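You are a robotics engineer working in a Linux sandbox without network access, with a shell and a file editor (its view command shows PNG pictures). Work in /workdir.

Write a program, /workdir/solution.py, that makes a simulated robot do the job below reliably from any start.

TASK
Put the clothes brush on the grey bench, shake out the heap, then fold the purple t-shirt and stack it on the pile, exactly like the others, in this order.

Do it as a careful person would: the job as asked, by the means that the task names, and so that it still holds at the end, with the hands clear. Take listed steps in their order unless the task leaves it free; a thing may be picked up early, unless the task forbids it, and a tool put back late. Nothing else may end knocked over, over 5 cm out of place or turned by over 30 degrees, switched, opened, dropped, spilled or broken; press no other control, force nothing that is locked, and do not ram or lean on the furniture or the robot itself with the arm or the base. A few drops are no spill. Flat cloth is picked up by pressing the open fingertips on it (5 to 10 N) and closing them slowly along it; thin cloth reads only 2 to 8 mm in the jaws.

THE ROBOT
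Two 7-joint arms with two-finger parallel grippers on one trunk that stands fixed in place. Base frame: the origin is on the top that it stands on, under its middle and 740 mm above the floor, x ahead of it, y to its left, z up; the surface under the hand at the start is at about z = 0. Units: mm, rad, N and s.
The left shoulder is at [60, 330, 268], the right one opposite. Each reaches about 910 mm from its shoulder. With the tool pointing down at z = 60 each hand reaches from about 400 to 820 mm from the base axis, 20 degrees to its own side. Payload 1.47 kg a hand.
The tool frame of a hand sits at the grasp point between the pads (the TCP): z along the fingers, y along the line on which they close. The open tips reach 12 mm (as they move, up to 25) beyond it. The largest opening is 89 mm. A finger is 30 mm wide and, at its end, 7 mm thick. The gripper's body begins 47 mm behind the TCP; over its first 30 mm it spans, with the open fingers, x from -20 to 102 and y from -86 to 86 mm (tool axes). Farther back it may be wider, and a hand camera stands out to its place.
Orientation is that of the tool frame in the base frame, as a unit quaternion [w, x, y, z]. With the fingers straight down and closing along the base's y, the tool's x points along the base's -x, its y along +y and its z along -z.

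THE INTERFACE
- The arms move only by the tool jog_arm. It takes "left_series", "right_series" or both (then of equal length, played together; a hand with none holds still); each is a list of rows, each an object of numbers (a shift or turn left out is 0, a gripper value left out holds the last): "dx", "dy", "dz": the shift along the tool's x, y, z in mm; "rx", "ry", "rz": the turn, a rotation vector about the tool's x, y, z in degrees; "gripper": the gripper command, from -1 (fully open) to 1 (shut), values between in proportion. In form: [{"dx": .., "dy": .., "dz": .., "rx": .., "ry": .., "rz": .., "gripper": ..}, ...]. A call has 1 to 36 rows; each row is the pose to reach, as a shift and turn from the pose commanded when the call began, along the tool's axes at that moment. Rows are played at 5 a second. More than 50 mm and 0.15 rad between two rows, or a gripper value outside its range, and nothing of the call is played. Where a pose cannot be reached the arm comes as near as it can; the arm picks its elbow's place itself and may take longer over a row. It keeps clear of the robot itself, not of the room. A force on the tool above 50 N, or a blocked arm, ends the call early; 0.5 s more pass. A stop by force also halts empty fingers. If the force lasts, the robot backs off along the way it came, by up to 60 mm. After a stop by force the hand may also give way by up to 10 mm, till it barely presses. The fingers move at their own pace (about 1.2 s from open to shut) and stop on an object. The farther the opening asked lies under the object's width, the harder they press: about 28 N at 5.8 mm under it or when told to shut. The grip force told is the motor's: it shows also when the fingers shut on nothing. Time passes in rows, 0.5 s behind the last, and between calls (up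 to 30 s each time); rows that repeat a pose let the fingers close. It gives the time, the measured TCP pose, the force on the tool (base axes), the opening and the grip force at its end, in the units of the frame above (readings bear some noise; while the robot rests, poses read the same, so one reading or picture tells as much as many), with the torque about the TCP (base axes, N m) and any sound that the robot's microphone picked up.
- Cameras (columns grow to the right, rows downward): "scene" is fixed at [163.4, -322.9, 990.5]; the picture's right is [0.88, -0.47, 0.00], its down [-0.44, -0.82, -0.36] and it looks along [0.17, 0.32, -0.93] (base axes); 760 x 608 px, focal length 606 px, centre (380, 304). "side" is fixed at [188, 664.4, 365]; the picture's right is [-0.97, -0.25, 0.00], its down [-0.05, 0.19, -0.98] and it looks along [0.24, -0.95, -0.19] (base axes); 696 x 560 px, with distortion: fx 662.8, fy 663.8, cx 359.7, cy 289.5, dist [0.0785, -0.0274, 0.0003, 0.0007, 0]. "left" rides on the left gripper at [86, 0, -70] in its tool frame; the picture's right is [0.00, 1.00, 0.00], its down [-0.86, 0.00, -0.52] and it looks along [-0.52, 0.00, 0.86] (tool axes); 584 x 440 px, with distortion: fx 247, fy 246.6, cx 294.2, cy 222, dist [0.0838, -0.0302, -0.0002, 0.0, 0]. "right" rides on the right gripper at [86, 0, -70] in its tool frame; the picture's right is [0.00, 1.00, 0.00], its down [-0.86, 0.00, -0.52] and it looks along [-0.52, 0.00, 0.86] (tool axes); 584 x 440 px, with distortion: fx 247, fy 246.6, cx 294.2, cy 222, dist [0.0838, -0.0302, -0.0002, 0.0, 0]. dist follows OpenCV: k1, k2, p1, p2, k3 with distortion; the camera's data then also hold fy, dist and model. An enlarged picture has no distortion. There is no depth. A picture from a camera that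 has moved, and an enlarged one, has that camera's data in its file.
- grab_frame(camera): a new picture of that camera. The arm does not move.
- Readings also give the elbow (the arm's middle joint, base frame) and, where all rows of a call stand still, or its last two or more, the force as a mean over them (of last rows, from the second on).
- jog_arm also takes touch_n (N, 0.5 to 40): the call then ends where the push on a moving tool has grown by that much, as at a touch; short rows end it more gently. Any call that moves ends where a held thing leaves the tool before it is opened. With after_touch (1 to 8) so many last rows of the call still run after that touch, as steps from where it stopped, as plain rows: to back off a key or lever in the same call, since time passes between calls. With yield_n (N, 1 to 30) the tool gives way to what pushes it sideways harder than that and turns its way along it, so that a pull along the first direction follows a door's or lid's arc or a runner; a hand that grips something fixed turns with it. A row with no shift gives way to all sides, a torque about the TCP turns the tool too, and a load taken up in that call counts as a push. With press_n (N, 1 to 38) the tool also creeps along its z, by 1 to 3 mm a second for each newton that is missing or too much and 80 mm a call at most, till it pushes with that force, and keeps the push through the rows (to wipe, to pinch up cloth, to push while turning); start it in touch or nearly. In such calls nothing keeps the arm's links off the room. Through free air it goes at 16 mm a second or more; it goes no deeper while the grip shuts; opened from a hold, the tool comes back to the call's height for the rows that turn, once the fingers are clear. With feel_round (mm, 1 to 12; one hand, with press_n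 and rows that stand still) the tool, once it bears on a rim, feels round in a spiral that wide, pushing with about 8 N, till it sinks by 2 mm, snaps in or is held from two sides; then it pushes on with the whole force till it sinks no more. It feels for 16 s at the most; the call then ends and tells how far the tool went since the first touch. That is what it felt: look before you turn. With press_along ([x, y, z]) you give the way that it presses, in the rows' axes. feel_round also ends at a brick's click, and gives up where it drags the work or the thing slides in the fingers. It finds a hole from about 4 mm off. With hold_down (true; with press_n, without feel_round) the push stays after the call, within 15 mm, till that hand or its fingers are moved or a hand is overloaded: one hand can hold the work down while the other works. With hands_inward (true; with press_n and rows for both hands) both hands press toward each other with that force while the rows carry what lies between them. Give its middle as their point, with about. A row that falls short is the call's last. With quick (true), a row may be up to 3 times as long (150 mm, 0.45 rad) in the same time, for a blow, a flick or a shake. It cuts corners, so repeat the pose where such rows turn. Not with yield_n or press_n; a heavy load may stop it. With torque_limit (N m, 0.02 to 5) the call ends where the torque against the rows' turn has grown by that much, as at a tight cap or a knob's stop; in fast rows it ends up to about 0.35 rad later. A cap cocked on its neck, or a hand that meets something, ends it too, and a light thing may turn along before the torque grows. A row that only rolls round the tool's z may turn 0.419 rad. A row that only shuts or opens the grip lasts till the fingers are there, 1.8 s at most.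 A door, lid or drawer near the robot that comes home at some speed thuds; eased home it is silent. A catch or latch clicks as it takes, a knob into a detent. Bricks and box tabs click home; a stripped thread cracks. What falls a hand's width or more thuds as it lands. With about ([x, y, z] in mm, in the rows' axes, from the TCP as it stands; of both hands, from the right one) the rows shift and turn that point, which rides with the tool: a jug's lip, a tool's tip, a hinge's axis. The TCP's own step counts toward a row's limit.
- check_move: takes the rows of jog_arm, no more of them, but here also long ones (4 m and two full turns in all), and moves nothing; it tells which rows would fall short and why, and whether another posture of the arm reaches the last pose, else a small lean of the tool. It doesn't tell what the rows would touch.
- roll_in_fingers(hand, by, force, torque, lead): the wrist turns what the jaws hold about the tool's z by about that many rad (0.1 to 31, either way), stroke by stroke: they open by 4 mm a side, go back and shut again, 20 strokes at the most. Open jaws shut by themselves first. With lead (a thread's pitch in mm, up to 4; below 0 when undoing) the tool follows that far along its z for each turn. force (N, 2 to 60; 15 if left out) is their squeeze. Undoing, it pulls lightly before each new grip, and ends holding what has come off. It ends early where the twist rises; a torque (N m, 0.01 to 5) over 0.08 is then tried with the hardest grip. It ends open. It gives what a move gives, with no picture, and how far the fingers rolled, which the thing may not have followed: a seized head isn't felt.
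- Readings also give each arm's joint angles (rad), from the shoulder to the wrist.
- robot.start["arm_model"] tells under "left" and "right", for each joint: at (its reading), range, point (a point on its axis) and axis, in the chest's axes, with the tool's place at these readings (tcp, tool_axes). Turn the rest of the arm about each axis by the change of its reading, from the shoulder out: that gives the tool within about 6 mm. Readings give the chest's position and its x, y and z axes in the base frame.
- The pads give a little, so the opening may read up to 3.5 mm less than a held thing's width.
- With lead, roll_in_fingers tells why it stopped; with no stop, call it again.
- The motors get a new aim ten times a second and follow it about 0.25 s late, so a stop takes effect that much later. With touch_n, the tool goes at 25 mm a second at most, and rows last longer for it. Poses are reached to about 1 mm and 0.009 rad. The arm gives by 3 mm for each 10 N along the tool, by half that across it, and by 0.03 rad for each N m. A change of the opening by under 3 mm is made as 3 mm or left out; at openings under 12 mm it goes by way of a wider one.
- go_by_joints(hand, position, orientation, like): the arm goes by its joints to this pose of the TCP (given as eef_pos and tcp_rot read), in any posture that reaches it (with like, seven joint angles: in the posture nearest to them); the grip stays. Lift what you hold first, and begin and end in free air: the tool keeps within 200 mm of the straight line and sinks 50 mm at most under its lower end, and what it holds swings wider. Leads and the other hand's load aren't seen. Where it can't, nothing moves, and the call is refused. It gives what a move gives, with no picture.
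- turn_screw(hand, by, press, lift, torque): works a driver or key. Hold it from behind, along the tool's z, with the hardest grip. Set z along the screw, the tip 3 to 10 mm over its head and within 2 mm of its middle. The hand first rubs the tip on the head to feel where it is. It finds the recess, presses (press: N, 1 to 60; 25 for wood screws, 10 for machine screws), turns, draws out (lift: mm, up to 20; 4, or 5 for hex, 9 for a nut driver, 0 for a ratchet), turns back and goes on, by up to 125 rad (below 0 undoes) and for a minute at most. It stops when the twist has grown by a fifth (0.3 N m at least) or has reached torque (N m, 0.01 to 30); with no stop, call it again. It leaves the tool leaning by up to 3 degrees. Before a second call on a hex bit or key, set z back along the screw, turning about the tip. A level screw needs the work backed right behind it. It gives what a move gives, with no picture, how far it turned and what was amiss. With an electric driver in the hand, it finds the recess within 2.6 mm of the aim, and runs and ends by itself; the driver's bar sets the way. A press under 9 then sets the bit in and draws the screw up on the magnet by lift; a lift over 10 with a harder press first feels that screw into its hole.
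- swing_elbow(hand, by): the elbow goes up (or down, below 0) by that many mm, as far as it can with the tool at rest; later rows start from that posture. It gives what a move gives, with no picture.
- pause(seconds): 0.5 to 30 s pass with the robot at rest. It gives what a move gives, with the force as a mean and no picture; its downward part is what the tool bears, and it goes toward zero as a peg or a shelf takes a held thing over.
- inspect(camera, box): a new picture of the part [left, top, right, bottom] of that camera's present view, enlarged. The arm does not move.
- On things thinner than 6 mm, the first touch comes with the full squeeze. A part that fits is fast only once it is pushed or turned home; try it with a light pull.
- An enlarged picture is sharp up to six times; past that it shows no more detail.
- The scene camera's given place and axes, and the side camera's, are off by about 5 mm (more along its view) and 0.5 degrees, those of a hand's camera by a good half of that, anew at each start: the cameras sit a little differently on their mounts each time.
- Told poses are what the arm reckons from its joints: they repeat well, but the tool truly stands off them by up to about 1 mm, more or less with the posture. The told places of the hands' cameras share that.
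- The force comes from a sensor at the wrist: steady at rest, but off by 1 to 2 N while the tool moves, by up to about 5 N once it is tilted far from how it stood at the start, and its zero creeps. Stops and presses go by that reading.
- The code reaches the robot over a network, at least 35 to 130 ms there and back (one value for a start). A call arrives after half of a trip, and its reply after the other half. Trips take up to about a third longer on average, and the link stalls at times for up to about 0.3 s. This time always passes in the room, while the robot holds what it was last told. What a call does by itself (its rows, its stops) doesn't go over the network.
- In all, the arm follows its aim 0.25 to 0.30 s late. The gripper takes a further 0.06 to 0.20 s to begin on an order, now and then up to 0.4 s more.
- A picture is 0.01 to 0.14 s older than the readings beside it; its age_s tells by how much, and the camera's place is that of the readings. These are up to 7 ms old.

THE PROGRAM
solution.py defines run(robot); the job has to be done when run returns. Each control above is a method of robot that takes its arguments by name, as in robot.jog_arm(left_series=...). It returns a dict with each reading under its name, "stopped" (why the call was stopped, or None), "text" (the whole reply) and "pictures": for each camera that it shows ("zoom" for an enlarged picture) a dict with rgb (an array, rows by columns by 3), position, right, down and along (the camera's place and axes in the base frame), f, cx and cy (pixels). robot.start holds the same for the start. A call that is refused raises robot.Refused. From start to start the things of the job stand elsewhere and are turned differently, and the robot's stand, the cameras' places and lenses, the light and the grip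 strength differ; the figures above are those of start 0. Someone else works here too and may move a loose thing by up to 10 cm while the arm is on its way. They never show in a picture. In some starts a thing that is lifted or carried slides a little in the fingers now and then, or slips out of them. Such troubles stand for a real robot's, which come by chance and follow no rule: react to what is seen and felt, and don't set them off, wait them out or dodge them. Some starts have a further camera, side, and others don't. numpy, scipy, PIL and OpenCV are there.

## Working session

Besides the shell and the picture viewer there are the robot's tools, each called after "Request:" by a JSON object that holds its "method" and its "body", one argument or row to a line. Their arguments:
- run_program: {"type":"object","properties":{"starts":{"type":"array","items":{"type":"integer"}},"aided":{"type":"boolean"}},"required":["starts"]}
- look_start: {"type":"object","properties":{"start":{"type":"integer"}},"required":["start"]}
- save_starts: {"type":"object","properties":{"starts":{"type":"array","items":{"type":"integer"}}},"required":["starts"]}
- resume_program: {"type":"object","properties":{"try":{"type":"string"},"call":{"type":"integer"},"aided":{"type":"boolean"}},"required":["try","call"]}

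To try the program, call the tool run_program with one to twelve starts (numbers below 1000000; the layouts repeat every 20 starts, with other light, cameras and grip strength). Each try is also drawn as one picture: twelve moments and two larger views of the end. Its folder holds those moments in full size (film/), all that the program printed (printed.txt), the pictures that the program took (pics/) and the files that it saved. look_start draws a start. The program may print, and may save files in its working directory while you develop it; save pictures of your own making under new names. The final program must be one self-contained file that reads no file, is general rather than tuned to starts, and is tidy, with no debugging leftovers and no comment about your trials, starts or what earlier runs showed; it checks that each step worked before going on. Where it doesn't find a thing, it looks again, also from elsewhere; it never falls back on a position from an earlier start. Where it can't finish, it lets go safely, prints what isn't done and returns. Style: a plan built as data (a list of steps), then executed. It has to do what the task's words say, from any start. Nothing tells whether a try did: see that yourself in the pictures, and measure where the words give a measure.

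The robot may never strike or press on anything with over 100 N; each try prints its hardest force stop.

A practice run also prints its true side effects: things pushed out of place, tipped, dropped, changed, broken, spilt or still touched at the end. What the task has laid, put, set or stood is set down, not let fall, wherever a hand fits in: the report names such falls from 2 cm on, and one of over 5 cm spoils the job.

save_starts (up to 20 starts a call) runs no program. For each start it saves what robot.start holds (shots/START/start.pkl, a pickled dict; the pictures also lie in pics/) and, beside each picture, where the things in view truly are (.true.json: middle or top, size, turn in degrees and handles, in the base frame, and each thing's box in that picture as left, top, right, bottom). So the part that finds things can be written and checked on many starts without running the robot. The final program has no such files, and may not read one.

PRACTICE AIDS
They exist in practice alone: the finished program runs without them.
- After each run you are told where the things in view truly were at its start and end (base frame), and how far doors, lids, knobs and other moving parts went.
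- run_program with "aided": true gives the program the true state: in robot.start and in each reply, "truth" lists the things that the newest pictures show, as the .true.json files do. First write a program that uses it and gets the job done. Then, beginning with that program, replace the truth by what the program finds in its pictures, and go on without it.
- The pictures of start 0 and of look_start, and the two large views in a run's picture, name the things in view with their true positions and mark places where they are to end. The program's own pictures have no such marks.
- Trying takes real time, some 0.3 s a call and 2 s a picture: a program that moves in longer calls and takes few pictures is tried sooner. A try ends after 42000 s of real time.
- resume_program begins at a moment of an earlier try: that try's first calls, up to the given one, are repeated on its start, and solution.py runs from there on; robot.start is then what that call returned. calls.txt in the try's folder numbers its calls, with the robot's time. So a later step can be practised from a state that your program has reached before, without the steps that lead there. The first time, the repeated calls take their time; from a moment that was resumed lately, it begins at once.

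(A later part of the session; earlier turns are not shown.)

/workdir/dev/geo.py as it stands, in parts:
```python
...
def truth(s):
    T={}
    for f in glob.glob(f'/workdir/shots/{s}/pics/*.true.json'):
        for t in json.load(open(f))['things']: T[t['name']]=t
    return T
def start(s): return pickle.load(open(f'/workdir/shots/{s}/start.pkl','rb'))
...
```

```bash
cd /workdir; cat sim/mock.py; cat sim/par.sh; cat dev/mk.sh dev/load.py
```

```text
import sys,os,time,pickle,traceback
os.environ['OMP_NUM_THREADS']='1'; os.environ['OPENBLAS_NUM_THREADS']='1'
sys.path.insert(0,'/workdir/sim'); exec(open('/workdir/dev/load.py').read()); cv2.setNumThreads(1)
from cloth import Cloth,K,f4
def heap(seed,c):
    fn=f'/workdir/sim/heap{seed}_{c}.npy'
    if not os.path.exists(fn):
        r=np.random.RandomState(seed); q=Cloth(c=c); q.X[:,1]-=300
        def go(ids,d,T):
            q.W[:]=1; q.W[ids]=0; q.V[ids,:3]=np.array(d)/T
            for _ in range(int(T*50)): q.advance(20)
        for k in range(2):
            ids=[r.randint(q.n)]; go(ids,[0,0,750],1.2); go(ids,[0,0,0],.4)
            for _ in range(4): go(ids,[*r.randn(2)*60,-170],.4)
            go([],[0,0,0],.6)
        np.save(fn,q.X)
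    X=np.load(fn); X[:,:2]-=(X[:,:2].max(0)+X[:,:2].min(0))/2; return X
def col(t,l): return 150*np.exp(np.array([t[0]+.02,0,t[1]-.08])+l)
class Thing:
    def __init__(s,name,box,z,h): s.name,s.box,s.z,s.h=name,box,z,h
class Mock:
    class Refused(Exception): pass
    def __init__(s,no,seed=0,c=23,layers=99,fine=0):
        s.fine=fine
        s.rnd=np.random.RandomState(seed*100+no); T=geo.truth(no); S=geo.start(no); s.layers=layers
        cx,cy=[t for n,t in T.items() if 'bench' in n][0]['top'][:2]; s.room=Room(cx-390,cx+400,cy-690,cy+690)
        g=lambda k:[t for n,t in T.items() if k in n]
        p=g('pink')[0]; b=g('brush')[0]; t=g('tray')
        bx=lambda t,size,ref:Box(np.array(t['centre'][:2]),size,wrap(t.get('turn',t.get('turn_deg',0))+ref,0,180))
        s.pile=Thing('pile',Box(np.array(p['centre'][:2]),(372,286),wrap(p['yaw']+90,0,180)),0,44)
        s.brush=Thing('brush',Box(np.array(b['centre'][:2]),(126,42),b['yaw']),44,30)
        s.tray=Thing('tray',Box(np.array(t[0]['centre'][:2]) if t else np.array([cx+20,cy+520.]),(310,230),wrap(t[0]['yaw'],0,180) if t else 5),0,50); s.tray0=s.tray.box.middle.copy()
        s.c=Cloth(c=c); X=heap((no+seed*7)%20,c); X[:,:2]=turned(X[:,:2],s.rnd.uniform(0,360))
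        lo,hi=s.pile.box.corners()[:,1].max(),s.tray.box.corners()[:,1].min()
        X[:,:2]+=[cx,(lo+hi)/2]; X[:,2]+=40; s.c.X[:]=X; s.c.wall,s.c.left=s.room.back,s.room.left
        s.p={h:np.array(S[h+'_eef_pos'],float) for h in HANDS}; s.R={h:Rotation.from_quat(np.roll(S[h+'_tcp_rot'],-1)) for h in HANDS}
        s.g=dict.fromkeys(HANDS,89.); s.aimg=dict(s.g); s.att={h:None for h in HANDS}; s.rigid={h:None for h in HANDS}; s.stop={h:0. for h in HANDS}
        s.final=dict(s.g); s.t=0; s.awake=0; s.still=0; s.film=[]; s.film3=[]; s.F={h:np.zeros(3) for h in HANDS}; s.warned={}; s.moved=False; s.npic=0; s.tag=''
        s.err={h:(s.rnd.randn(3)*1.6,Rotation.from_rotvec(s.rnd.randn(3)*.003)) for h in HANDS}
        s.obstacles(); s.idle(1); s.awake=0; s.still=99; s.start=s.read()
    def obstacles(s):
        o=[]
        for t in (s.pile,s.tray):
            if t.z<50: o+=[[*t.box.middle,0,math.sin(math.radians(t.box.angle))],[t.box.size[0]/2-10,t.box.size[1]/2-10,t.z+t.h,10]]
        for h in HANDS: o+=[[*SHOULDER[h][:2],0,0],[0,0,330,65]]
        o+=[[0,0,0,0],[0,0,900,35]]
        s.c.OB=np.array(o,'f4')
    def tip(s,h): return s.p[h]+s.R[h].apply([0,0,TIP])
    def read(s,stopped=None):
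        d=dict(clock=s.t,stopped=stopped,text='',pictures={})
        for h in HANDS:
            w=s.p[h]-s.R[h].apply([76,0,247])-SHOULDER[h]; l=length(w); up=np.array([0,0,1.])-w*w[2]/l/l
            d.update({h+'_eef_pos':s.p[h].tolist(),h+'_tcp_rot':np.roll(s.R[h].as_quat(),1).tolist(),h+'_finger_gap':round(s.g[h],1),h+'_force':s.F[h].round(1).tolist(),h+'_grip_force':28.*(s.g[h]>s.aimg[h]+.5),
                      h+'_elbow':SHOULDER[h]+w*.45+up/length(up)*math.sqrt(max(330**2-l*l/4,0))})
        return d
    def warn(s,k,v):
        if v<s.warned.get(k,(0,))[0]: s.warned[k]=(round(float(v)),round(s.t),s.tag)
    def check(s):
        B={}
        for h in HANDS:
            w=s.p[h]-s.R[h].apply([0,0,247]); out=direction(outward(h,s.tip(h))); f=s.R[h].apply([0,0,1]); w=w-76*np.array([*(out*-f[2]),f[:2]@out])
            s.warn('reach '+h,649-length(w-SHOULDER[h]))
            b=B[h]=s.tip(h)+s.R[h].apply(HULL[:,:3]); r=HULL[:,3]
            s.warn('wall '+h,min((s.room.back-b[:,0]-r).min(),(b[:,1]-s.room.right-r).min()))
            s.warn('shelf '+h,(np.maximum(s.room.back-300-b[:,0],700-b[:,2])-r).min())
            s.warn('floor '+h,(b[1:,2]-r[1:]).min())
            for o in HANDS: s.warn('base '+h,(np.hypot(length(b[:,:2]-SHOULDER[o][:2]),np.maximum(b[:,2]-330,0))-r-65).min())
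            s.warn('pole '+h,(length(b[:,:2])-r-35).min())
            s.warn('roll '+h,170-abs(wrap(bearing(s.R[h].apply([1,0,0])) -bearing(out))) if f[2]<-.8 else 0)
            for t in (s.tray,s.pile):
                if s.rigid[h] is not t and 'tray' not in s.tag and 'room' not in s.tag: s.warn(t.name+' '+h,(np.hypot(np.maximum(t.box.distance(b[:,:2]),0),np.maximum(b[:,2]-t.z-t.h,0))-r*[.2,1,1,1,1,1]).min())
        s.warn('hands',(length(B['left'][:,None]-B['right'][None])-HULL[:,3]-HULL[:,3:]).min()-15)
    def cloth(s,dt=.02):
        c=s.c; c.W[:]=1; held=False
        for h in HANDS:
            if s.att[h]:
                ids,loc,side,g0=s.att[h]; q=loc.copy(); k=min(1,s.g[h]/g0); q[:,1]=side*(s.g[h]/2-1)+(loc[:,1]-side*g0/2)*k; 
                c.W[ids]=0; c.V[ids,:3]=(s.tip(h)+s.R[h].apply(q)-c.X[ids,:3])/dt; held|=np.abs(c.V[ids]).max()>1
        if held: s.still=0
        if s.still<15:
            c.advance(20); s.awake+=dt; s.moved=True; s.still=s.still+1 if np.percentile(np.abs(c.V[:,:3]).max(1),99)<12 else 0
            for h in HANDS: s.F[h]=.7*s.F[h]+.3*(c.F[s.att[h][0],:3].sum(0) if s.att[h] else 0)
            m=c.X[:,2]>-5
            if s.tray.z>40: s.warn('cloth on tray',(np.maximum(s.tray.box.distance(c.X[:,:2]),c.X[:,2]-s.tray.z-s.tray.h)-3).min())
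        s.t+=dt
    def idle(s,T):
        for _ in range(int(T*50)): s.fingers(); s.cloth()
    def top(s,h,xy=None):
        t=s.tip(h); z=44. if s.pile.box.distance(t[:2])<0 else 0.; q=s.R[h].inv().apply(s.c.X[:,:3]-t)
        m=(np.abs(q[:,0])<22)&(np.abs(np.abs(q[:,1])-s.g[h]/2)<12)
        return z,m,q
    def fingers(s):
        for h in HANDS:
            g,a=s.g[h],s.aimg[h]
            if a<g and s.final[h]<5 and not s.att[h] and not s.rigid[h] and g>20:
                t=s.tip(h); s.stop[h]=0
                if s.brush.box.distance(t[:2])<-8 and t[2]<s.brush.z+25: s.rigid[h]=s.brush; s.stop[h]=39
                elif abs(s.tray.box.distance(t[:2]))<18 and t[2]<s.tray.z+40: s.rigid[h]=s.tray; s.stop[h]=2.8
                else:
                    z,m,q=s.top(h); m&=q[:,2]<9
                    if m.any():
                        ids=np.nonzero(m)[0]; side=np.sign(q[ids,1])
                        if len(set(side))==1:
                            far=np.nonzero((np.abs(q[:,0])<22)&(q[:,1]*-side[0]>0)&(np.abs(q[:,1])<g/2)&(q[:,2]<9))[0]; q[far,1]=-side[0]*g/2; ids=np.r_[ids,far]; side=np.sign(q[ids,1])
                        s.att[h]=(ids,q[ids],side,g); s.stop[h]=min(2+len(ids)*.35,12)
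                if s.rigid[h]: r=s.rigid[h]; r.rel=(s.R[h].inv().apply([*(r.box.middle-t[:2]),r.z-t[2]]),r.box.angle-bearing(s.R[h].apply([0,1,0])))
            if a>g+.01 and g>s.stop[h]+3:
                if s.att[h]: s.att[h]=None; s.still=0; s.F[h]*=0
                if s.rigid[h]: r=s.rigid[h]; r.z=44. if s.pile.box.distance(r.box.middle)<0 else 0.; r.box.angle=wrap(r.box.angle,0,180); s.rigid[h]=None; s.obstacles()
                s.stop[h]=0
            s.g[h]=max(g+np.clip(a-g,-1.5,1.5),min(s.stop[h],g))
            if r:=s.rigid[h]:
                q=s.tip(h)+s.R[h].apply(r.rel[0]); r.box.middle=q[:2]; r.z=q[2]; r.box.angle=r.rel[1]+bearing(s.R[h].apply([0,1,0]))
                if r is s.tray: s.obstacles()
    def jog_arm(s,left_series=None,right_series=None,quick=False,touch_n=None,press_n=None):
        ser={h:x for h,x in zip(HANDS,(left_series,right_series)) if x}; n={len(x) for x in ser.values()}
        if len(n)>1 or not 1<=min(n)<=36 or (quick and press_n): raise s.Refused('rows')
        n=min(n); P={};Q={};G={}; dur=np.full(n,.2)
        for h,x in ser.items():
            a=np.array([[0]*6+[1-2*s.aimg[h]/89]]+[[r[k] for k in('dx','dy','dz','rx','ry','rz','gripper')] for r in x]); r=Rotation.from_rotvec(a[:,3:6],degrees=True)
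            d=length(np.diff(a[:,:3],axis=0)); w=(r[:-1].inv()*r[1:]).magnitude()
            if d.max()>50*(1+2*quick) or w.max()>.15*(1+2*quick) or np.abs(a[:,6]).max()>1: raise s.Refused(f'row too long {d.max():.0f} {w.max():.2f}')
            P[h]=s.p[h]+s.R[h].apply(a[:,:3]); Q[h]=s.R[h]*r; G[h]=(1-a[:,6])*44.5; s.final[h]=G[h][-1]
            if touch_n: dur=np.maximum(dur,d/25)
            dur=np.maximum(dur,np.where((d<.5)&(np.abs(np.diff(G[h]))>12),np.abs(np.diff(G[h]))/74+.2,0))
            if press_n:
                z,m,q=s.top(h); t=s.tip(h); z+=min(1+m.sum()*.5,max(s.c.X[m,2].max()-z,0)*.6+1) if m.any() else 0
                s.warn('press start '+h,22-(t[2]-z)); P[h][1:,2]-=min(t[2]-z,22); dur[0]=1.5
        T=np.r_[0,np.cumsum(dur)]; sl={h:Slerp(T,Q[h]) for h in ser}; F0={h:s.F[h].copy() for h in HANDS}; why=None; end=T[-1]; t=0; u=np.zeros(2); cut=1e9
        while t<end+.5:
            t+=.02; 
            for h in ser:
                ta=min(max(t-.13,0),end,cut); k=.14 if t<end+.4 else .6
                s.p[h]=s.p[h]+k*(np.array([np.interp(ta,T,x) for x in P[h].T])-s.p[h]); s.R[h]=s.R[h]*Rotation.from_rotvec(k*(s.R[h].inv()*sl[h](ta)).as_rotvec())
                s.aimg[h]=G[h][min(np.searchsorted(T,max(t-.1,1e-3)),n)]
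                r=s.rigid[h]; hit=r and r.z<(44 if s.pile.box.distance(r.box.middle)<0 else 0)-.5
                hit=hit or (touch_n and s.tip(h)[2]<(44 if s.pile.box.distance(s.tip(h)[:2])<0 else 0))
                if touch_n and all(s.att.values()):
                    a,b=(s.att[k][0] for k in HANDS); hit=hit or (length(s.c.X[a,None,:3]-s.c.X[None,b,:3])-length(s.c.U[a,None]-s.c.U[None,b])).max()>4
                if touch_n and not why and (hit or length(s.F[h]-F0[h])>touch_n): why='touch'; end=min(t,end); cut=ta
                if length(s.F[h])>15: s.warn('pull '+h,-length(s.F[h]))
            s.fingers(); s.cloth()
            if round(t*50)%10==0: s.check()
            if s.fine and round(t*50)%s.fine==0: s.snap()
        s.idle(.14); s.snap(); return s.read(why)
    def go_by_joints(s,hand,position,orientation,like):
        s.p[hand]=np.array(position); s.R[hand]=Rotation.from_quat(np.roll(orientation,-1)); s.t+=3; return s.read()
    def pause(s,seconds): s.idle(seconds); return s.read()
    def grab_frame(s,camera):
        s.idle(.3); s.npic+=1; h=camera; R=s.R[h]; ax=np.array([[0,1,0],[-.857,0,-.515],[-.515,0,.857]]); told=R.apply(ax); pos=s.p[h]+R.apply([86,0,-70])
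        A=(R*s.err[h][1]).apply(ax); E=pos+R.apply(s.err[h][0]); w,hh,f=584,440,247.
        u,v=np.meshgrid(np.arange(w,dtype='f4'),np.arange(hh,dtype='f4')); d=np.dstack([(u-294)/f,(v-222)/f,np.ones_like(u)])@A.astype('f4')
        k=np.where(d[...,2]<-.01,-E[2]/np.minimum(d[...,2],-.01),1e4); x,y=E[0]+k*d[...,0],E[1]+k*d[...,1]; r=s.room
        im=np.empty((hh,w,3),'f4'); im[:]=col((0,0),0); im[(x<r.near)|(y>r.left)]=col((.1,-.2),-.6); im[(x>r.back-3)]=col((0,0),-1); im[(x>r.back+6)|((y<r.right)&(x>r.near))]=col((.03,-.05),.25)
        Z=np.where((x>r.near)&(y<r.left),k+2,1e4).astype('f4'); O=np.zeros((hh,w,4),'f4')
        def S(X): q=(X-E)@A.T; return f4(np.c_[294+f*q[:,0]/q[:,2],222+f*q[:,1]/q[:,2],q[:,2]])
        for t,name,sz in ((s.pile,'pile',(340,276)),(s.tray,'tray',None),(s.brush,'brush',None)):
            b=Box(t.box.at(-8),sz,t.box.angle) if sz else t.box; gx,gy=np.meshgrid(np.linspace(-.5,.5,7),np.linspace(-.5,.5,7))
            X=np.c_[b.middle+turned(np.c_[gx.ravel()*b.size[0],gy.ravel()*b.size[1]],b.angle),np.full(49,t.z+t.h)]; i=np.array([a*7+c for a in range(6) for c in range(6)])
            Z0=Z.copy(); K['raster'](72,np.r_[np.c_[i,i+1,i+7],np.c_[i+1,i+8,i+7]].astype('i4').copy(),S(X),f4(X),w,hh,Z,O); im[Z<Z0]=col(COLOURS[name],-.3)
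        c=s.c; Z0=Z.copy(); K['raster'](len(c.T),c.T,S(c.X[:,:3]),f4(np.c_[c.U,np.abs(c.N[:,2])]),w,hh,Z,O); m=Z<Z0; o=O[m]
        pr=(o[:,3]>0)&((((np.abs(o[:,0])-52)/42)**2+((o[:,1]-208)/30)**2<1)|((np.abs(o[:,0])<95)&(np.abs(o[:,1]-186)<4)))
        im[m]=np.where(pr[:,None],col((.09,.33),-1.3),col(COLOURS['shirt'],-.7))*(.7+.3*o[:,2:3])
        im=np.clip(cv2.GaussianBlur(im,(0,0),.6)+s.rnd.randn(hh,w,3)*2,0,255).astype('u1')
        d=s.read(); d['pictures']={h:dict(rgb=im,position=pos,right=told[0],down=told[1],along=told[2],f=f,cx=294,cy=222)}; return d
    def draw(s,res=5.):
        r=s.room; y0=s.pile.box.middle[1]-200; c=s.c; X=c.X.copy(); N=c.N.copy()
        c.X[:,0],c.X[:,1]=-X[:,1],X[:,0]; bx=(-r.left-60,-r.left+1240,r.near-10,r.back+20); a=c.view((0,1,2),bx,res)
        px=lambda p:np.int32(np.c_[(-p[:,1]-bx[0])/res,(bx[3]-p[:,0])/res])
        for t in (s.pile,s.tray,s.brush): cv2.polylines(a,[px(t.box.corners())],True,(0,90,0))
        cv2.polylines(a,[px(np.array([[r.near,r.left],[r.back,r.left],[r.back,r.right]]))],False,(0,0,0))
        for h in HANDS:
            cv2.circle(a,px(SHOULDER[h][None])[0].tolist(),int(65/res),(90,90,90))
            if s.tip(h)[2]<250 or s.att[h]: cv2.circle(a,px(s.tip(h)[None])[0].tolist(),3,(0,0,0) if h=='left' else (0,200,255),-1)
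        if X[:,2].max()>200 and res>4:
            m=-X[:,1].mean(); b=c.view((0,2,1),(m-400,m+400,-20,900),7.); a[-b.shape[0]:,-b.shape[1]:]=b
        c.X[:]=X; cv2.putText(a,f'{s.t:.0f} {s.tag[:14]} z{s.tip("left")[2]:.0f},{s.tip("right")[2]:.0f}',(2,10),0,.35,(0,0,0)); return a
    def draw3(s):
        c=s.c; X=c.X.copy(); m=(X.max(0)+X.min(0))/2; c.X[:,0],c.X[:,1]=m[1]-X[:,1],X[:,0]-m[0]
        a=np.hstack([c.view((0,1,2),(-360,360,-270,270),3.),c.view((0,2,1),(-360,360,-10,530),3.),c.view((1,2,0),(-270,270,-10,530),3.)]); c.X[:]=X
        cv2.putText(a,f'{s.t:.1f} {s.tag[:14]} z{s.tip("left")[2]:.0f},{s.tip("right")[2]:.0f}',(2,10),0,.35,(0,0,0)); return a
    def snap(s):
        if s.moved and s.awake>0 and s.fine: s.film3.append(s.draw3())
        if s.moved and s.awake>0: s.film.append(s.draw()); s.moved=False
    def judge(s):
        q=s.pile.box.local(s.c.X[:,:2]); lo,hi=q.min(0),q.max(0); off=np.r_[lo+[186,143],hi-[186,143]]
        neck=np.argmin(length(s.c.U-[0,10])); near=length(q-q[neck])<14
        chest=np.argmin(length(s.c.U-[0,150])); K['normals'](s.c.n,len(s.c.T),s.c.X,s.c.T,s.c.N)
        ok=np.abs(off).max()<25 and np.abs(hi-lo-[372,286]).max()<25 and s.c.X[neck,2]>s.c.X[near,2].max()-3 and s.c.N[chest,2]<-.5 and q[neck,0]>100 and abs(q[neck,1])<30
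        return f'{"OK  " if ok else "FAIL"} edges {off.round().astype(int).tolist()} neck {q[neck].round().tolist()} z {s.c.X[:,2].min():.0f}..{s.c.X[:,2].max():.0f} tray {length(s.tray.box.middle-s.tray0):.0f} awake {s.awake:.0f}s t {s.t:.0f} pics {s.npic}'
def cheat(job,m,pair):
    r=m.rnd; side=r.choice([1,-1]); P={'side':[(623,211*side),(66,190*side)],'diag':[(623,211*side),(170,-332*side)],'sleeves':[(170,332),(170,-332)]}[pair]
    P=(np.array(P,float)+r.randn(2,2)*6)[::r.choice([1,-1])]; w=length(P[0]-P[1]); y=sum(job.lane)/2
    job.arms.move({h:[dict(place=[265,y+SIDE[h]*(w/2-8)],z=600,heading=r.choice([0,45*SIDE[h]]),opening=0)] for h in HANDS})
    c=m.c; U=c.U[:,::-1]; e=(P[0]-P[1])/w; a=(U-P.mean(0))@e; b=(U-P.mean(0))@turned(e,90); f=r.choice([1,-1])
    c.X[:,0]=265+f*12*np.tanh(b/12); c.X[:,1]=y+a*(w-16)/w; c.X[:,2]=600-np.maximum(np.abs(b)-6,0); c.V[:]=0
    for h,p in zip(HANDS,P):
        ids=np.nonzero(length(U-p)<20)[0]; m.att[h]=(ids,m.R[h].inv().apply(c.X[ids,:3]-m.tip(h))*[1,0,1],np.sign(r.randn(len(ids)))*0,60); m.g[h]=m.stop[h]=4; job.arms.holding.add(h)
    m.still=0; job.arms.now=m.pause(.5); job.stretch_and_lay(w-60,np.abs((PATTERN-P[0])@turned(e,90)).max())
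exec(compile(open('/workdir/dev/dbg.py').read(),'/workdir/dev/dbg.py','exec'))
if __name__=='__main__':
    import contextlib
    kw={a.split('=')[0]:eval(a.split('=')[1]) for a in sys.argv[1:] if '=' in a}; lim=kw.pop('lim',500); pair=kw.pop('pair',0); DBG['until']={0:None,1:'fold the first side',2:'fold the second side'}[kw.pop('until',0)]
    for no in [int(a) for a in sys.argv[1:] if '=' not in a]:
        d=f'/tmp/mk/{no}'; os.system(f'rm -rf {d}; mkdir -p {d}'); os.chdir(d); t0=time.time(); m=Mock(no,**kw); DBG.update(mock=m,limit=lambda:m.awake>lim)
        if pair:
            def once(job):
                DBG['job']=job; m.tag='cheat'; PLAN[3].action=real; cheat(job,m,['','side','diag','sleeves'][pair])
            real=PLAN[3].action; PLAN[3].action=once
        with contextlib.redirect_stdout(open('printed.txt','w')):
            try: run(m)
            except BaseException: print(traceback.format_exc())
        pickle.dump(m.film,open('film.pkl','wb')); pickle.dump(m.film3,open('film3.pkl','wb')); np.save('X.npy',m.c.X); cv2.imwrite('end.png',m.draw(2.))
        print(no,m.judge(),f'{time.time()-t0:.0f}s',m.warned); print(''.join('    '+l for l in open('printed.txt') if not l.startswith('done')),end='',flush=True)
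#!/bin/bash
# par.sh "opts" starts...
cd /workdir; o=$1; shift; echo "$@" | tr ' ' '\n' | xargs -P2 -I{} sh -c "python3 sim/mock.py {} $o > /tmp/mk_{}.out 2>&1"; for s in "$@"; do cat /tmp/mk_$s.out; done
#!/bin/bash
cd /workdir/dev; cat "$@" > ../solution.py; python3 -m py_compile ../solution.py
import sys,glob,time,os,pickle; sys.path.insert(0,'/workdir/dev')
for _f in ('p1','p2','p3','p4'):
    if os.path.exists(f'/workdir/dev/{_f}.py'): exec(compile(open(f'/workdir/dev/{_f}.py').read(),f'/workdir/dev/{_f}.py','exec'))
import geo
def rgb(v):
    c=np.exp(np.dstack([v.light+v.tint[...,1],v.light,v.light+v.tint[...,0]]))*140*v.seen[...,None]
    return np.clip(c,0,255).astype('u1')
def up(im): return np.ascontiguousarray(im[::-1,::-1])
def line(im,pts,col,close=True): cv2.polylines(im,[to_cells(pts)],close,col,1)
def sheet(ims,cols,scale=1,out='/tmp/m.png'):
    ims=list(ims)+[np.zeros_like(ims[0])]*(-len(ims)%cols)
    m=np.vstack([np.hstack(ims[i:i+cols]) for i in range(0,len(ims),cols)]); cv2.imwrite(out,cv2.resize(m,None,fx=scale,fy=scale,interpolation=cv2.INTER_AREA))
```

View /workdir/start0/pics/000_scene.png

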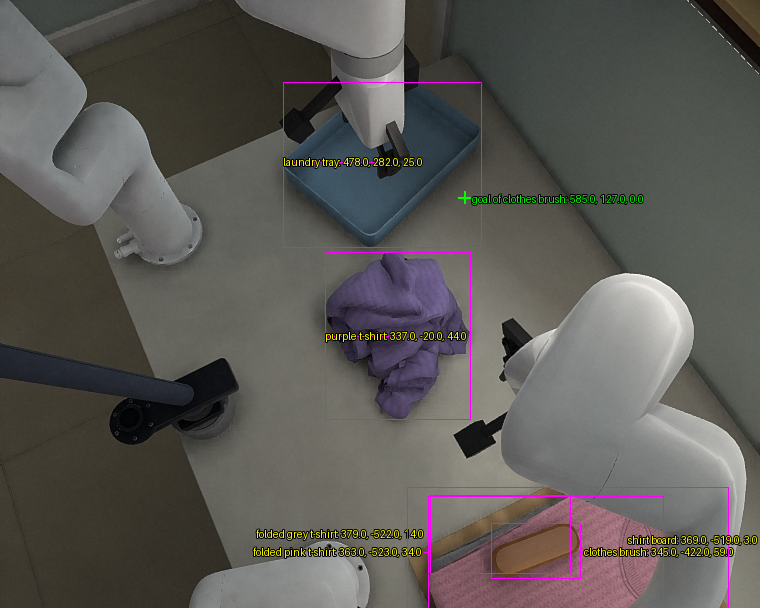

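```bash
cd /workdir; ls runs; head -30 runs/009*/calls.txt; ls runs/009*/pics | head -20; python3 - <<'E'
import sys; sys.path.insert(0,'dev'); import geo
for n in range(20):
    T=geo.truth(n); g=lambda k:[t for m,t in T.items() if k in m]
    b=g('bench')[0]['top'][:2]; t=g('tray'); p=g('pink')[0]
    print(n,b,'tray',t and (t[0]['centre'][:2],t[0]['yaw']),'pile',p['centre'][:2],p['yaw'], 'side' in geo.start(n)['pictures'])
E
```

```text
002_start4
003_start0
004_start0
004_start10
004_start3
004_start7
005_start0
005_start3
005_start4
006_start0
006_start1
006_start10
006_start13
006_start14
006_start15
006_start17
006_start18
006_start2
006_start3
006_start6
006_start7
007_start0
007_start12
007_start19
007_start7
008_start10
008_start15
008_start4
008_start9
009_start1
009_start12
009_start13
009_start16
009_start17
009_start5
009_start7
009_start8
==> runs/009_start1/calls.txt <==
1 3.6 s go_by_joints
2 7.0 s go_by_joints
3 7.1 s grab_frame
4 7.3 s grab_frame
5 8.4 s jog_arm
6 8.4 s grab_frame
7 8.5 s grab_frame

==> runs/009_start12/calls.txt <==
1 3.4 s go_by_joints
2 6.9 s go_by_joints
3 7.0 s grab_frame
4 7.0 s grab_frame
5 8.3 s jog_arm
6 8.3 s grab_frame
7 8.4 s grab_frame

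==> runs/009_start13/calls.txt <==
1 4.0 s go_by_joints
2 7.5 s go_by_joints
3 7.6 s grab_frame
4 7.8 s grab_frame
5 9.0 s jog_arm
6 9.1 s grab_frame
7 9.2 s grab_frame
8 13.1 s jog_arm
9 19.2 s jog_arm
10 21.6 s jog_arm
11 25.9 s jog_arm
12 27.5 s jog_arm
13 29.8 s jog_arm
14 31.4 s jog_arm
15 33.9 s jog_arm
16 34.9 s jog_arm
17 38.1 s jog_arm
18 39.2 s jog_arm
19 40.3 s jog_arm

==> runs/009_start16/calls.txt <==
1 3.2 s go_by_joints
2 6.6 s go_by_joints
3 6.7 s grab_frame
4 6.8 s grab_frame

==> runs/009_start17/calls.txt <==
1 3.5 s go_by_joints
2 7.1 s go_by_joints
3 7.1 s grab_frame
4 7.2 s grab_frame
5 8.1 s jog_arm
6 8.1 s grab_frame
7 8.2 s grab_frame

==> runs/009_start5/calls.txt <==
1 3.8 s go_by_joints
2 7.1 s go_by_joints
3 7.2 s grab_frame
4 7.2 s grab_frame
5 8.8 s jog_arm
6 8.9 s grab_frame
7 8.9 s grab_frame

==> runs/009_start7/calls.txt <==
1 3.6 s go_by_joints
2 7.1 s go_by_joints
3 7.2 s grab_frame
4 7.3 s grab_frame
5 8.3 s jog_arm
6 8.4 s grab_frame
7 8.5 s grab_frame

==> runs/009_start8/calls.txt <==
1 3.8 s go_by_joints
2 7.3 s go_by_joints
3 7.4 s grab_frame
4 7.5 s grab_frame
5 8.8 s jog_arm
6 8.9 s grab_frame
7 9.0 s grab_frame
8 12.8 s jog_arm
9 17.6 s jog_arm
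10 20.1 s jog_arm
11 23.5 s jog_arm
12 25.1 s jog_arm
13 26.9 s jog_arm
14 29.1 s jog_arm
15 31.5 s jog_arm
16 32.4 s jog_arm
17 35.7 s jog_arm
18 36.7 s jog_arm
19 38.7 s jog_arm
runs/009_start1/pics:
000_left.json
000_left.png
000_right.json
000_right.png
000_scene.json
000_scene.png
000_side.json
000_side.png
004_left.json
004_left.png
005_right.json
005_right.png
007_left.json
007_left.png
008_right.json
008_right.png

runs/009_start12/pics:
000_left.json
0 [345.0, -253.0] tray ([478.0, 282.0], -161.0) pile [363.0, -523.0] -92.0 True
1 [345.0, -253.0] tray ([401.0, 203.0], 177.0) pile [409.0, -484.0] -94.0 True
2 [345.0, -203.0] tray ([402.0, 306.0], -153.0) pile [412.0, -468.0] -73.0 True
3 [295.0, -153.0] tray ([343.0, 330.0], 168.0) pile [354.0, -423.0] -85.0 True
4 [295.0, 147.0] tray ([181.0, 650.0], -156.0) pile [376.0, -88.0] -79.0 True
5 [295.0, 147.0] tray ([196.0, 656.0], 177.0) pile [390.0, -108.0] -69.0 True
6 [295.0, -153.0] tray ([443.0, 338.0], 171.0) pile [368.0, -406.0] -75.0 True
7 [245.0, -203.0] tray ([372.0, 302.0], 164.0) pile [345.0, -465.0] -98.0 True
8 [345.0, -3.0] tray ([259.0, 565.0], 176.0) pile [420.0, -256.0] -80.0 True
9 [295.0, 147.0] tray ([194.0, 644.0], -177.0) pile [328.0, -90.0] -92.0 True
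10 [295.0, -203.0] tray ([318.0, 335.0], 175.0) pile [378.0, -433.0] -103.0 True
11 [295.0, 147.0] tray ([203.0, 674.0], -171.0) pile [320.0, -99.0] -86.0 True
12 [295.0, -303.0] tray ([325.0, 215.0], 166.0) pile [335.0, -578.0] -84.0 True
13 [345.0, -103.0] tray ([367.0, 392.0], -169.0) pile [384.0, -348.0] -71.0 True
14 [295.0, -253.0] tray [] pile [393.0, -494.0] -74.0 True
15 [295.0, -103.0] tray ([418.0, 451.0], -168.0) pile [345.0, -354.0] -81.0 True
16 [295.0, 147.0] tray [] pile [321.0, -76.0] -101.0 True
17 [345.0, -153.0] tray ([409.0, 368.0], 153.0) pile [397.0, -402.0] -104.0 True
18 [295.0, -203.0] tray ([437.0, 322.0], -172.0) pile [380.0, -445.0] -92.0 True
19 [345.0, -303.0] tray ([423.0, 168.0], -171.0) pile [351.0, -557.0] -102.0 True
```

```bash
cd /workdir; sed -i "s/2:'fold the second side'}/2:'fold the second side',3:'shake out the heap'}/" sim/mock.py; time sim/par.sh "until=3" 0 1 2 3 4 5 6 7 8 9 10 11 12 13 14 15 16 17 18 19 | sed 's/FAIL edges.*tray \([0-9]*\) awake/tray \1 awake/'; cat /tmp/mk/4/log.txt | cut -c1-200 | tail -20
```

```text
0 tray 829 awake 0s t 64 pics 7 3s {}
    limit
1 tray 704 awake 0s t 62 pics 7 8s {}
    limit
2 tray 786 awake 0s t 63 pics 7 8s {}
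    limit
3 tray 770 awake 0s t 62 pics 7 3s {}
    limit
4 tray 0 awake 0s t 67 pics 22 8s {}
    could not make room: the tray is not in sight
    could not make room: the tray is not in sight
    could not make room: the tray is not in sight
    could not make room: the tray is not in sight
    not done: make room, shake out the heap, spread the shirt, fold the first side, fold the second side, fold the hem under, put the tray back, stack the shirt on the pile, clear the hands
5 tray 804 awake 0s t 60 pics 7 9s {}
    limit
6 tray 759 awake 0s t 59 pics 7 8s {}
    limit
7 tray 783 awake 0s t 63 pics 7 8s {}
    limit
8 tray 856 awake 0s t 63 pics 9 9s {}
    limit
9 tray 765 awake 0s t 63 pics 9 9s {}
    limit
10 tray 781 awake 0s t 63 pics 7 9s {}
    limit
11 tray 795 awake 0s t 60 pics 7 8s {}
    limit
12 tray 809 awake 0s t 66 pics 9 4s {}
    limit
13 tray 756 awake 0s t 59 pics 7 9s {}
    limit
14 tray 778 awake 0s t 63 pics 7 9s {}
    limit
15 tray 821 awake 0s t 59 pics 7 9s {}
    limit
16 tray 760 awake 0s t 64 pics 9 10s {}
    limit
17 tray 788 awake 0s t 65 pics 7 10s {'roll right': (-7, 57, 'make room')}
    limit
18 tray 785 awake 0s t 62 pics 7 9s {}
    limit
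19 tray 746 awake 0s t 63 pics 7 9s {}
    limit
  47.1   jog 4 {quick: True}  | l [-88, 670, 340, 0, 22] gap 89.0 g0.0 F[0.0, 0.0, 0.0]
  48.8   jog 4 {quick: True}  | l [67, 533, 340, 0, 22] gap 89.0 g0.0 F[0.0, 0.0, 0.0]
  50.7   jog 5 {quick: True}  | l [-10, 752, 340, 0, 22] gap 89.0 g0.0 F[0.0, 0.0, 0.0]
  50.7 !!!!! make room Trouble('the tray is not in sight')
  50.7 ===== make room real 0 min
  52.1   jog 2 {quick: True}  | r [300, -385, 310, -13, 0] gap 89.0 g0.0 F[0.0, 0.0, 0.0]
  52.1 > find (tray, left, [80.0, 568.8], (310.0, 230.0), ((94.0, method), (50.0, function))) 
  53.5   jog 4 {quick: True}  | l [-13, 602, 340, 0, 22] gap 89.0 g0.0 F[0.0, 0.0, 0.0]
  55.3   jog 4 {quick: True}  | l [-88, 670, 340, 0, 22] gap 89.0 g0.0 F[0.0, 0.0, 0.0]
  57.0   jog 4 {quick: True}  | l [67, 533, 340, 0, 22] gap 89.0 g0.0 F[0.0, 0.0, 0.0]
  58.9   jog 5 {quick: True}  | l [-10, 752, 340, 0, 22] gap 89.0 g0.0 F[0.0, 0.0, 0.0]
  58.9 !!!!! make room Trouble('the tray is not in sight')
  58.9 ===== make room real 0 min
  60.3   jog 2 {quick: True}  | r [300, -385, 310, -13, 0] gap 89.0 g0.0 F[0.0, 0.0, 0.0]
  60.3 > find (tray, left, [80.0, 568.8], (310.0, 230.0), ((94.0, method), (50.0, function))) 
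  61.7   jog 4 {quick: True}  | l [-13, 602, 340, 0, 22] gap 89.0 g0.0 F[0.0, 0.0, 0.0]
  63.5   jog 4 {quick: True}  | l [-88, 670, 340, 0, 22] gap 89.0 g0.0 F[0.0, 0.0, 0.0]
  65.2   jog 4 {quick: True}  | l [67, 533, 340, 0, 22] gap 89.0 g0.0 F[0.0, 0.0, 0.0]
  67.1   jog 5 {quick: True}  | l [-10, 752, 340, 0, 22] gap 89.0 g0.0 F[0.0, 0.0, 0.0]
  67.1 !!!!! make room Trouble('the tray is not in sight')
real	1m29.061s
user	2m43.534s
sys	0m6.071s
```

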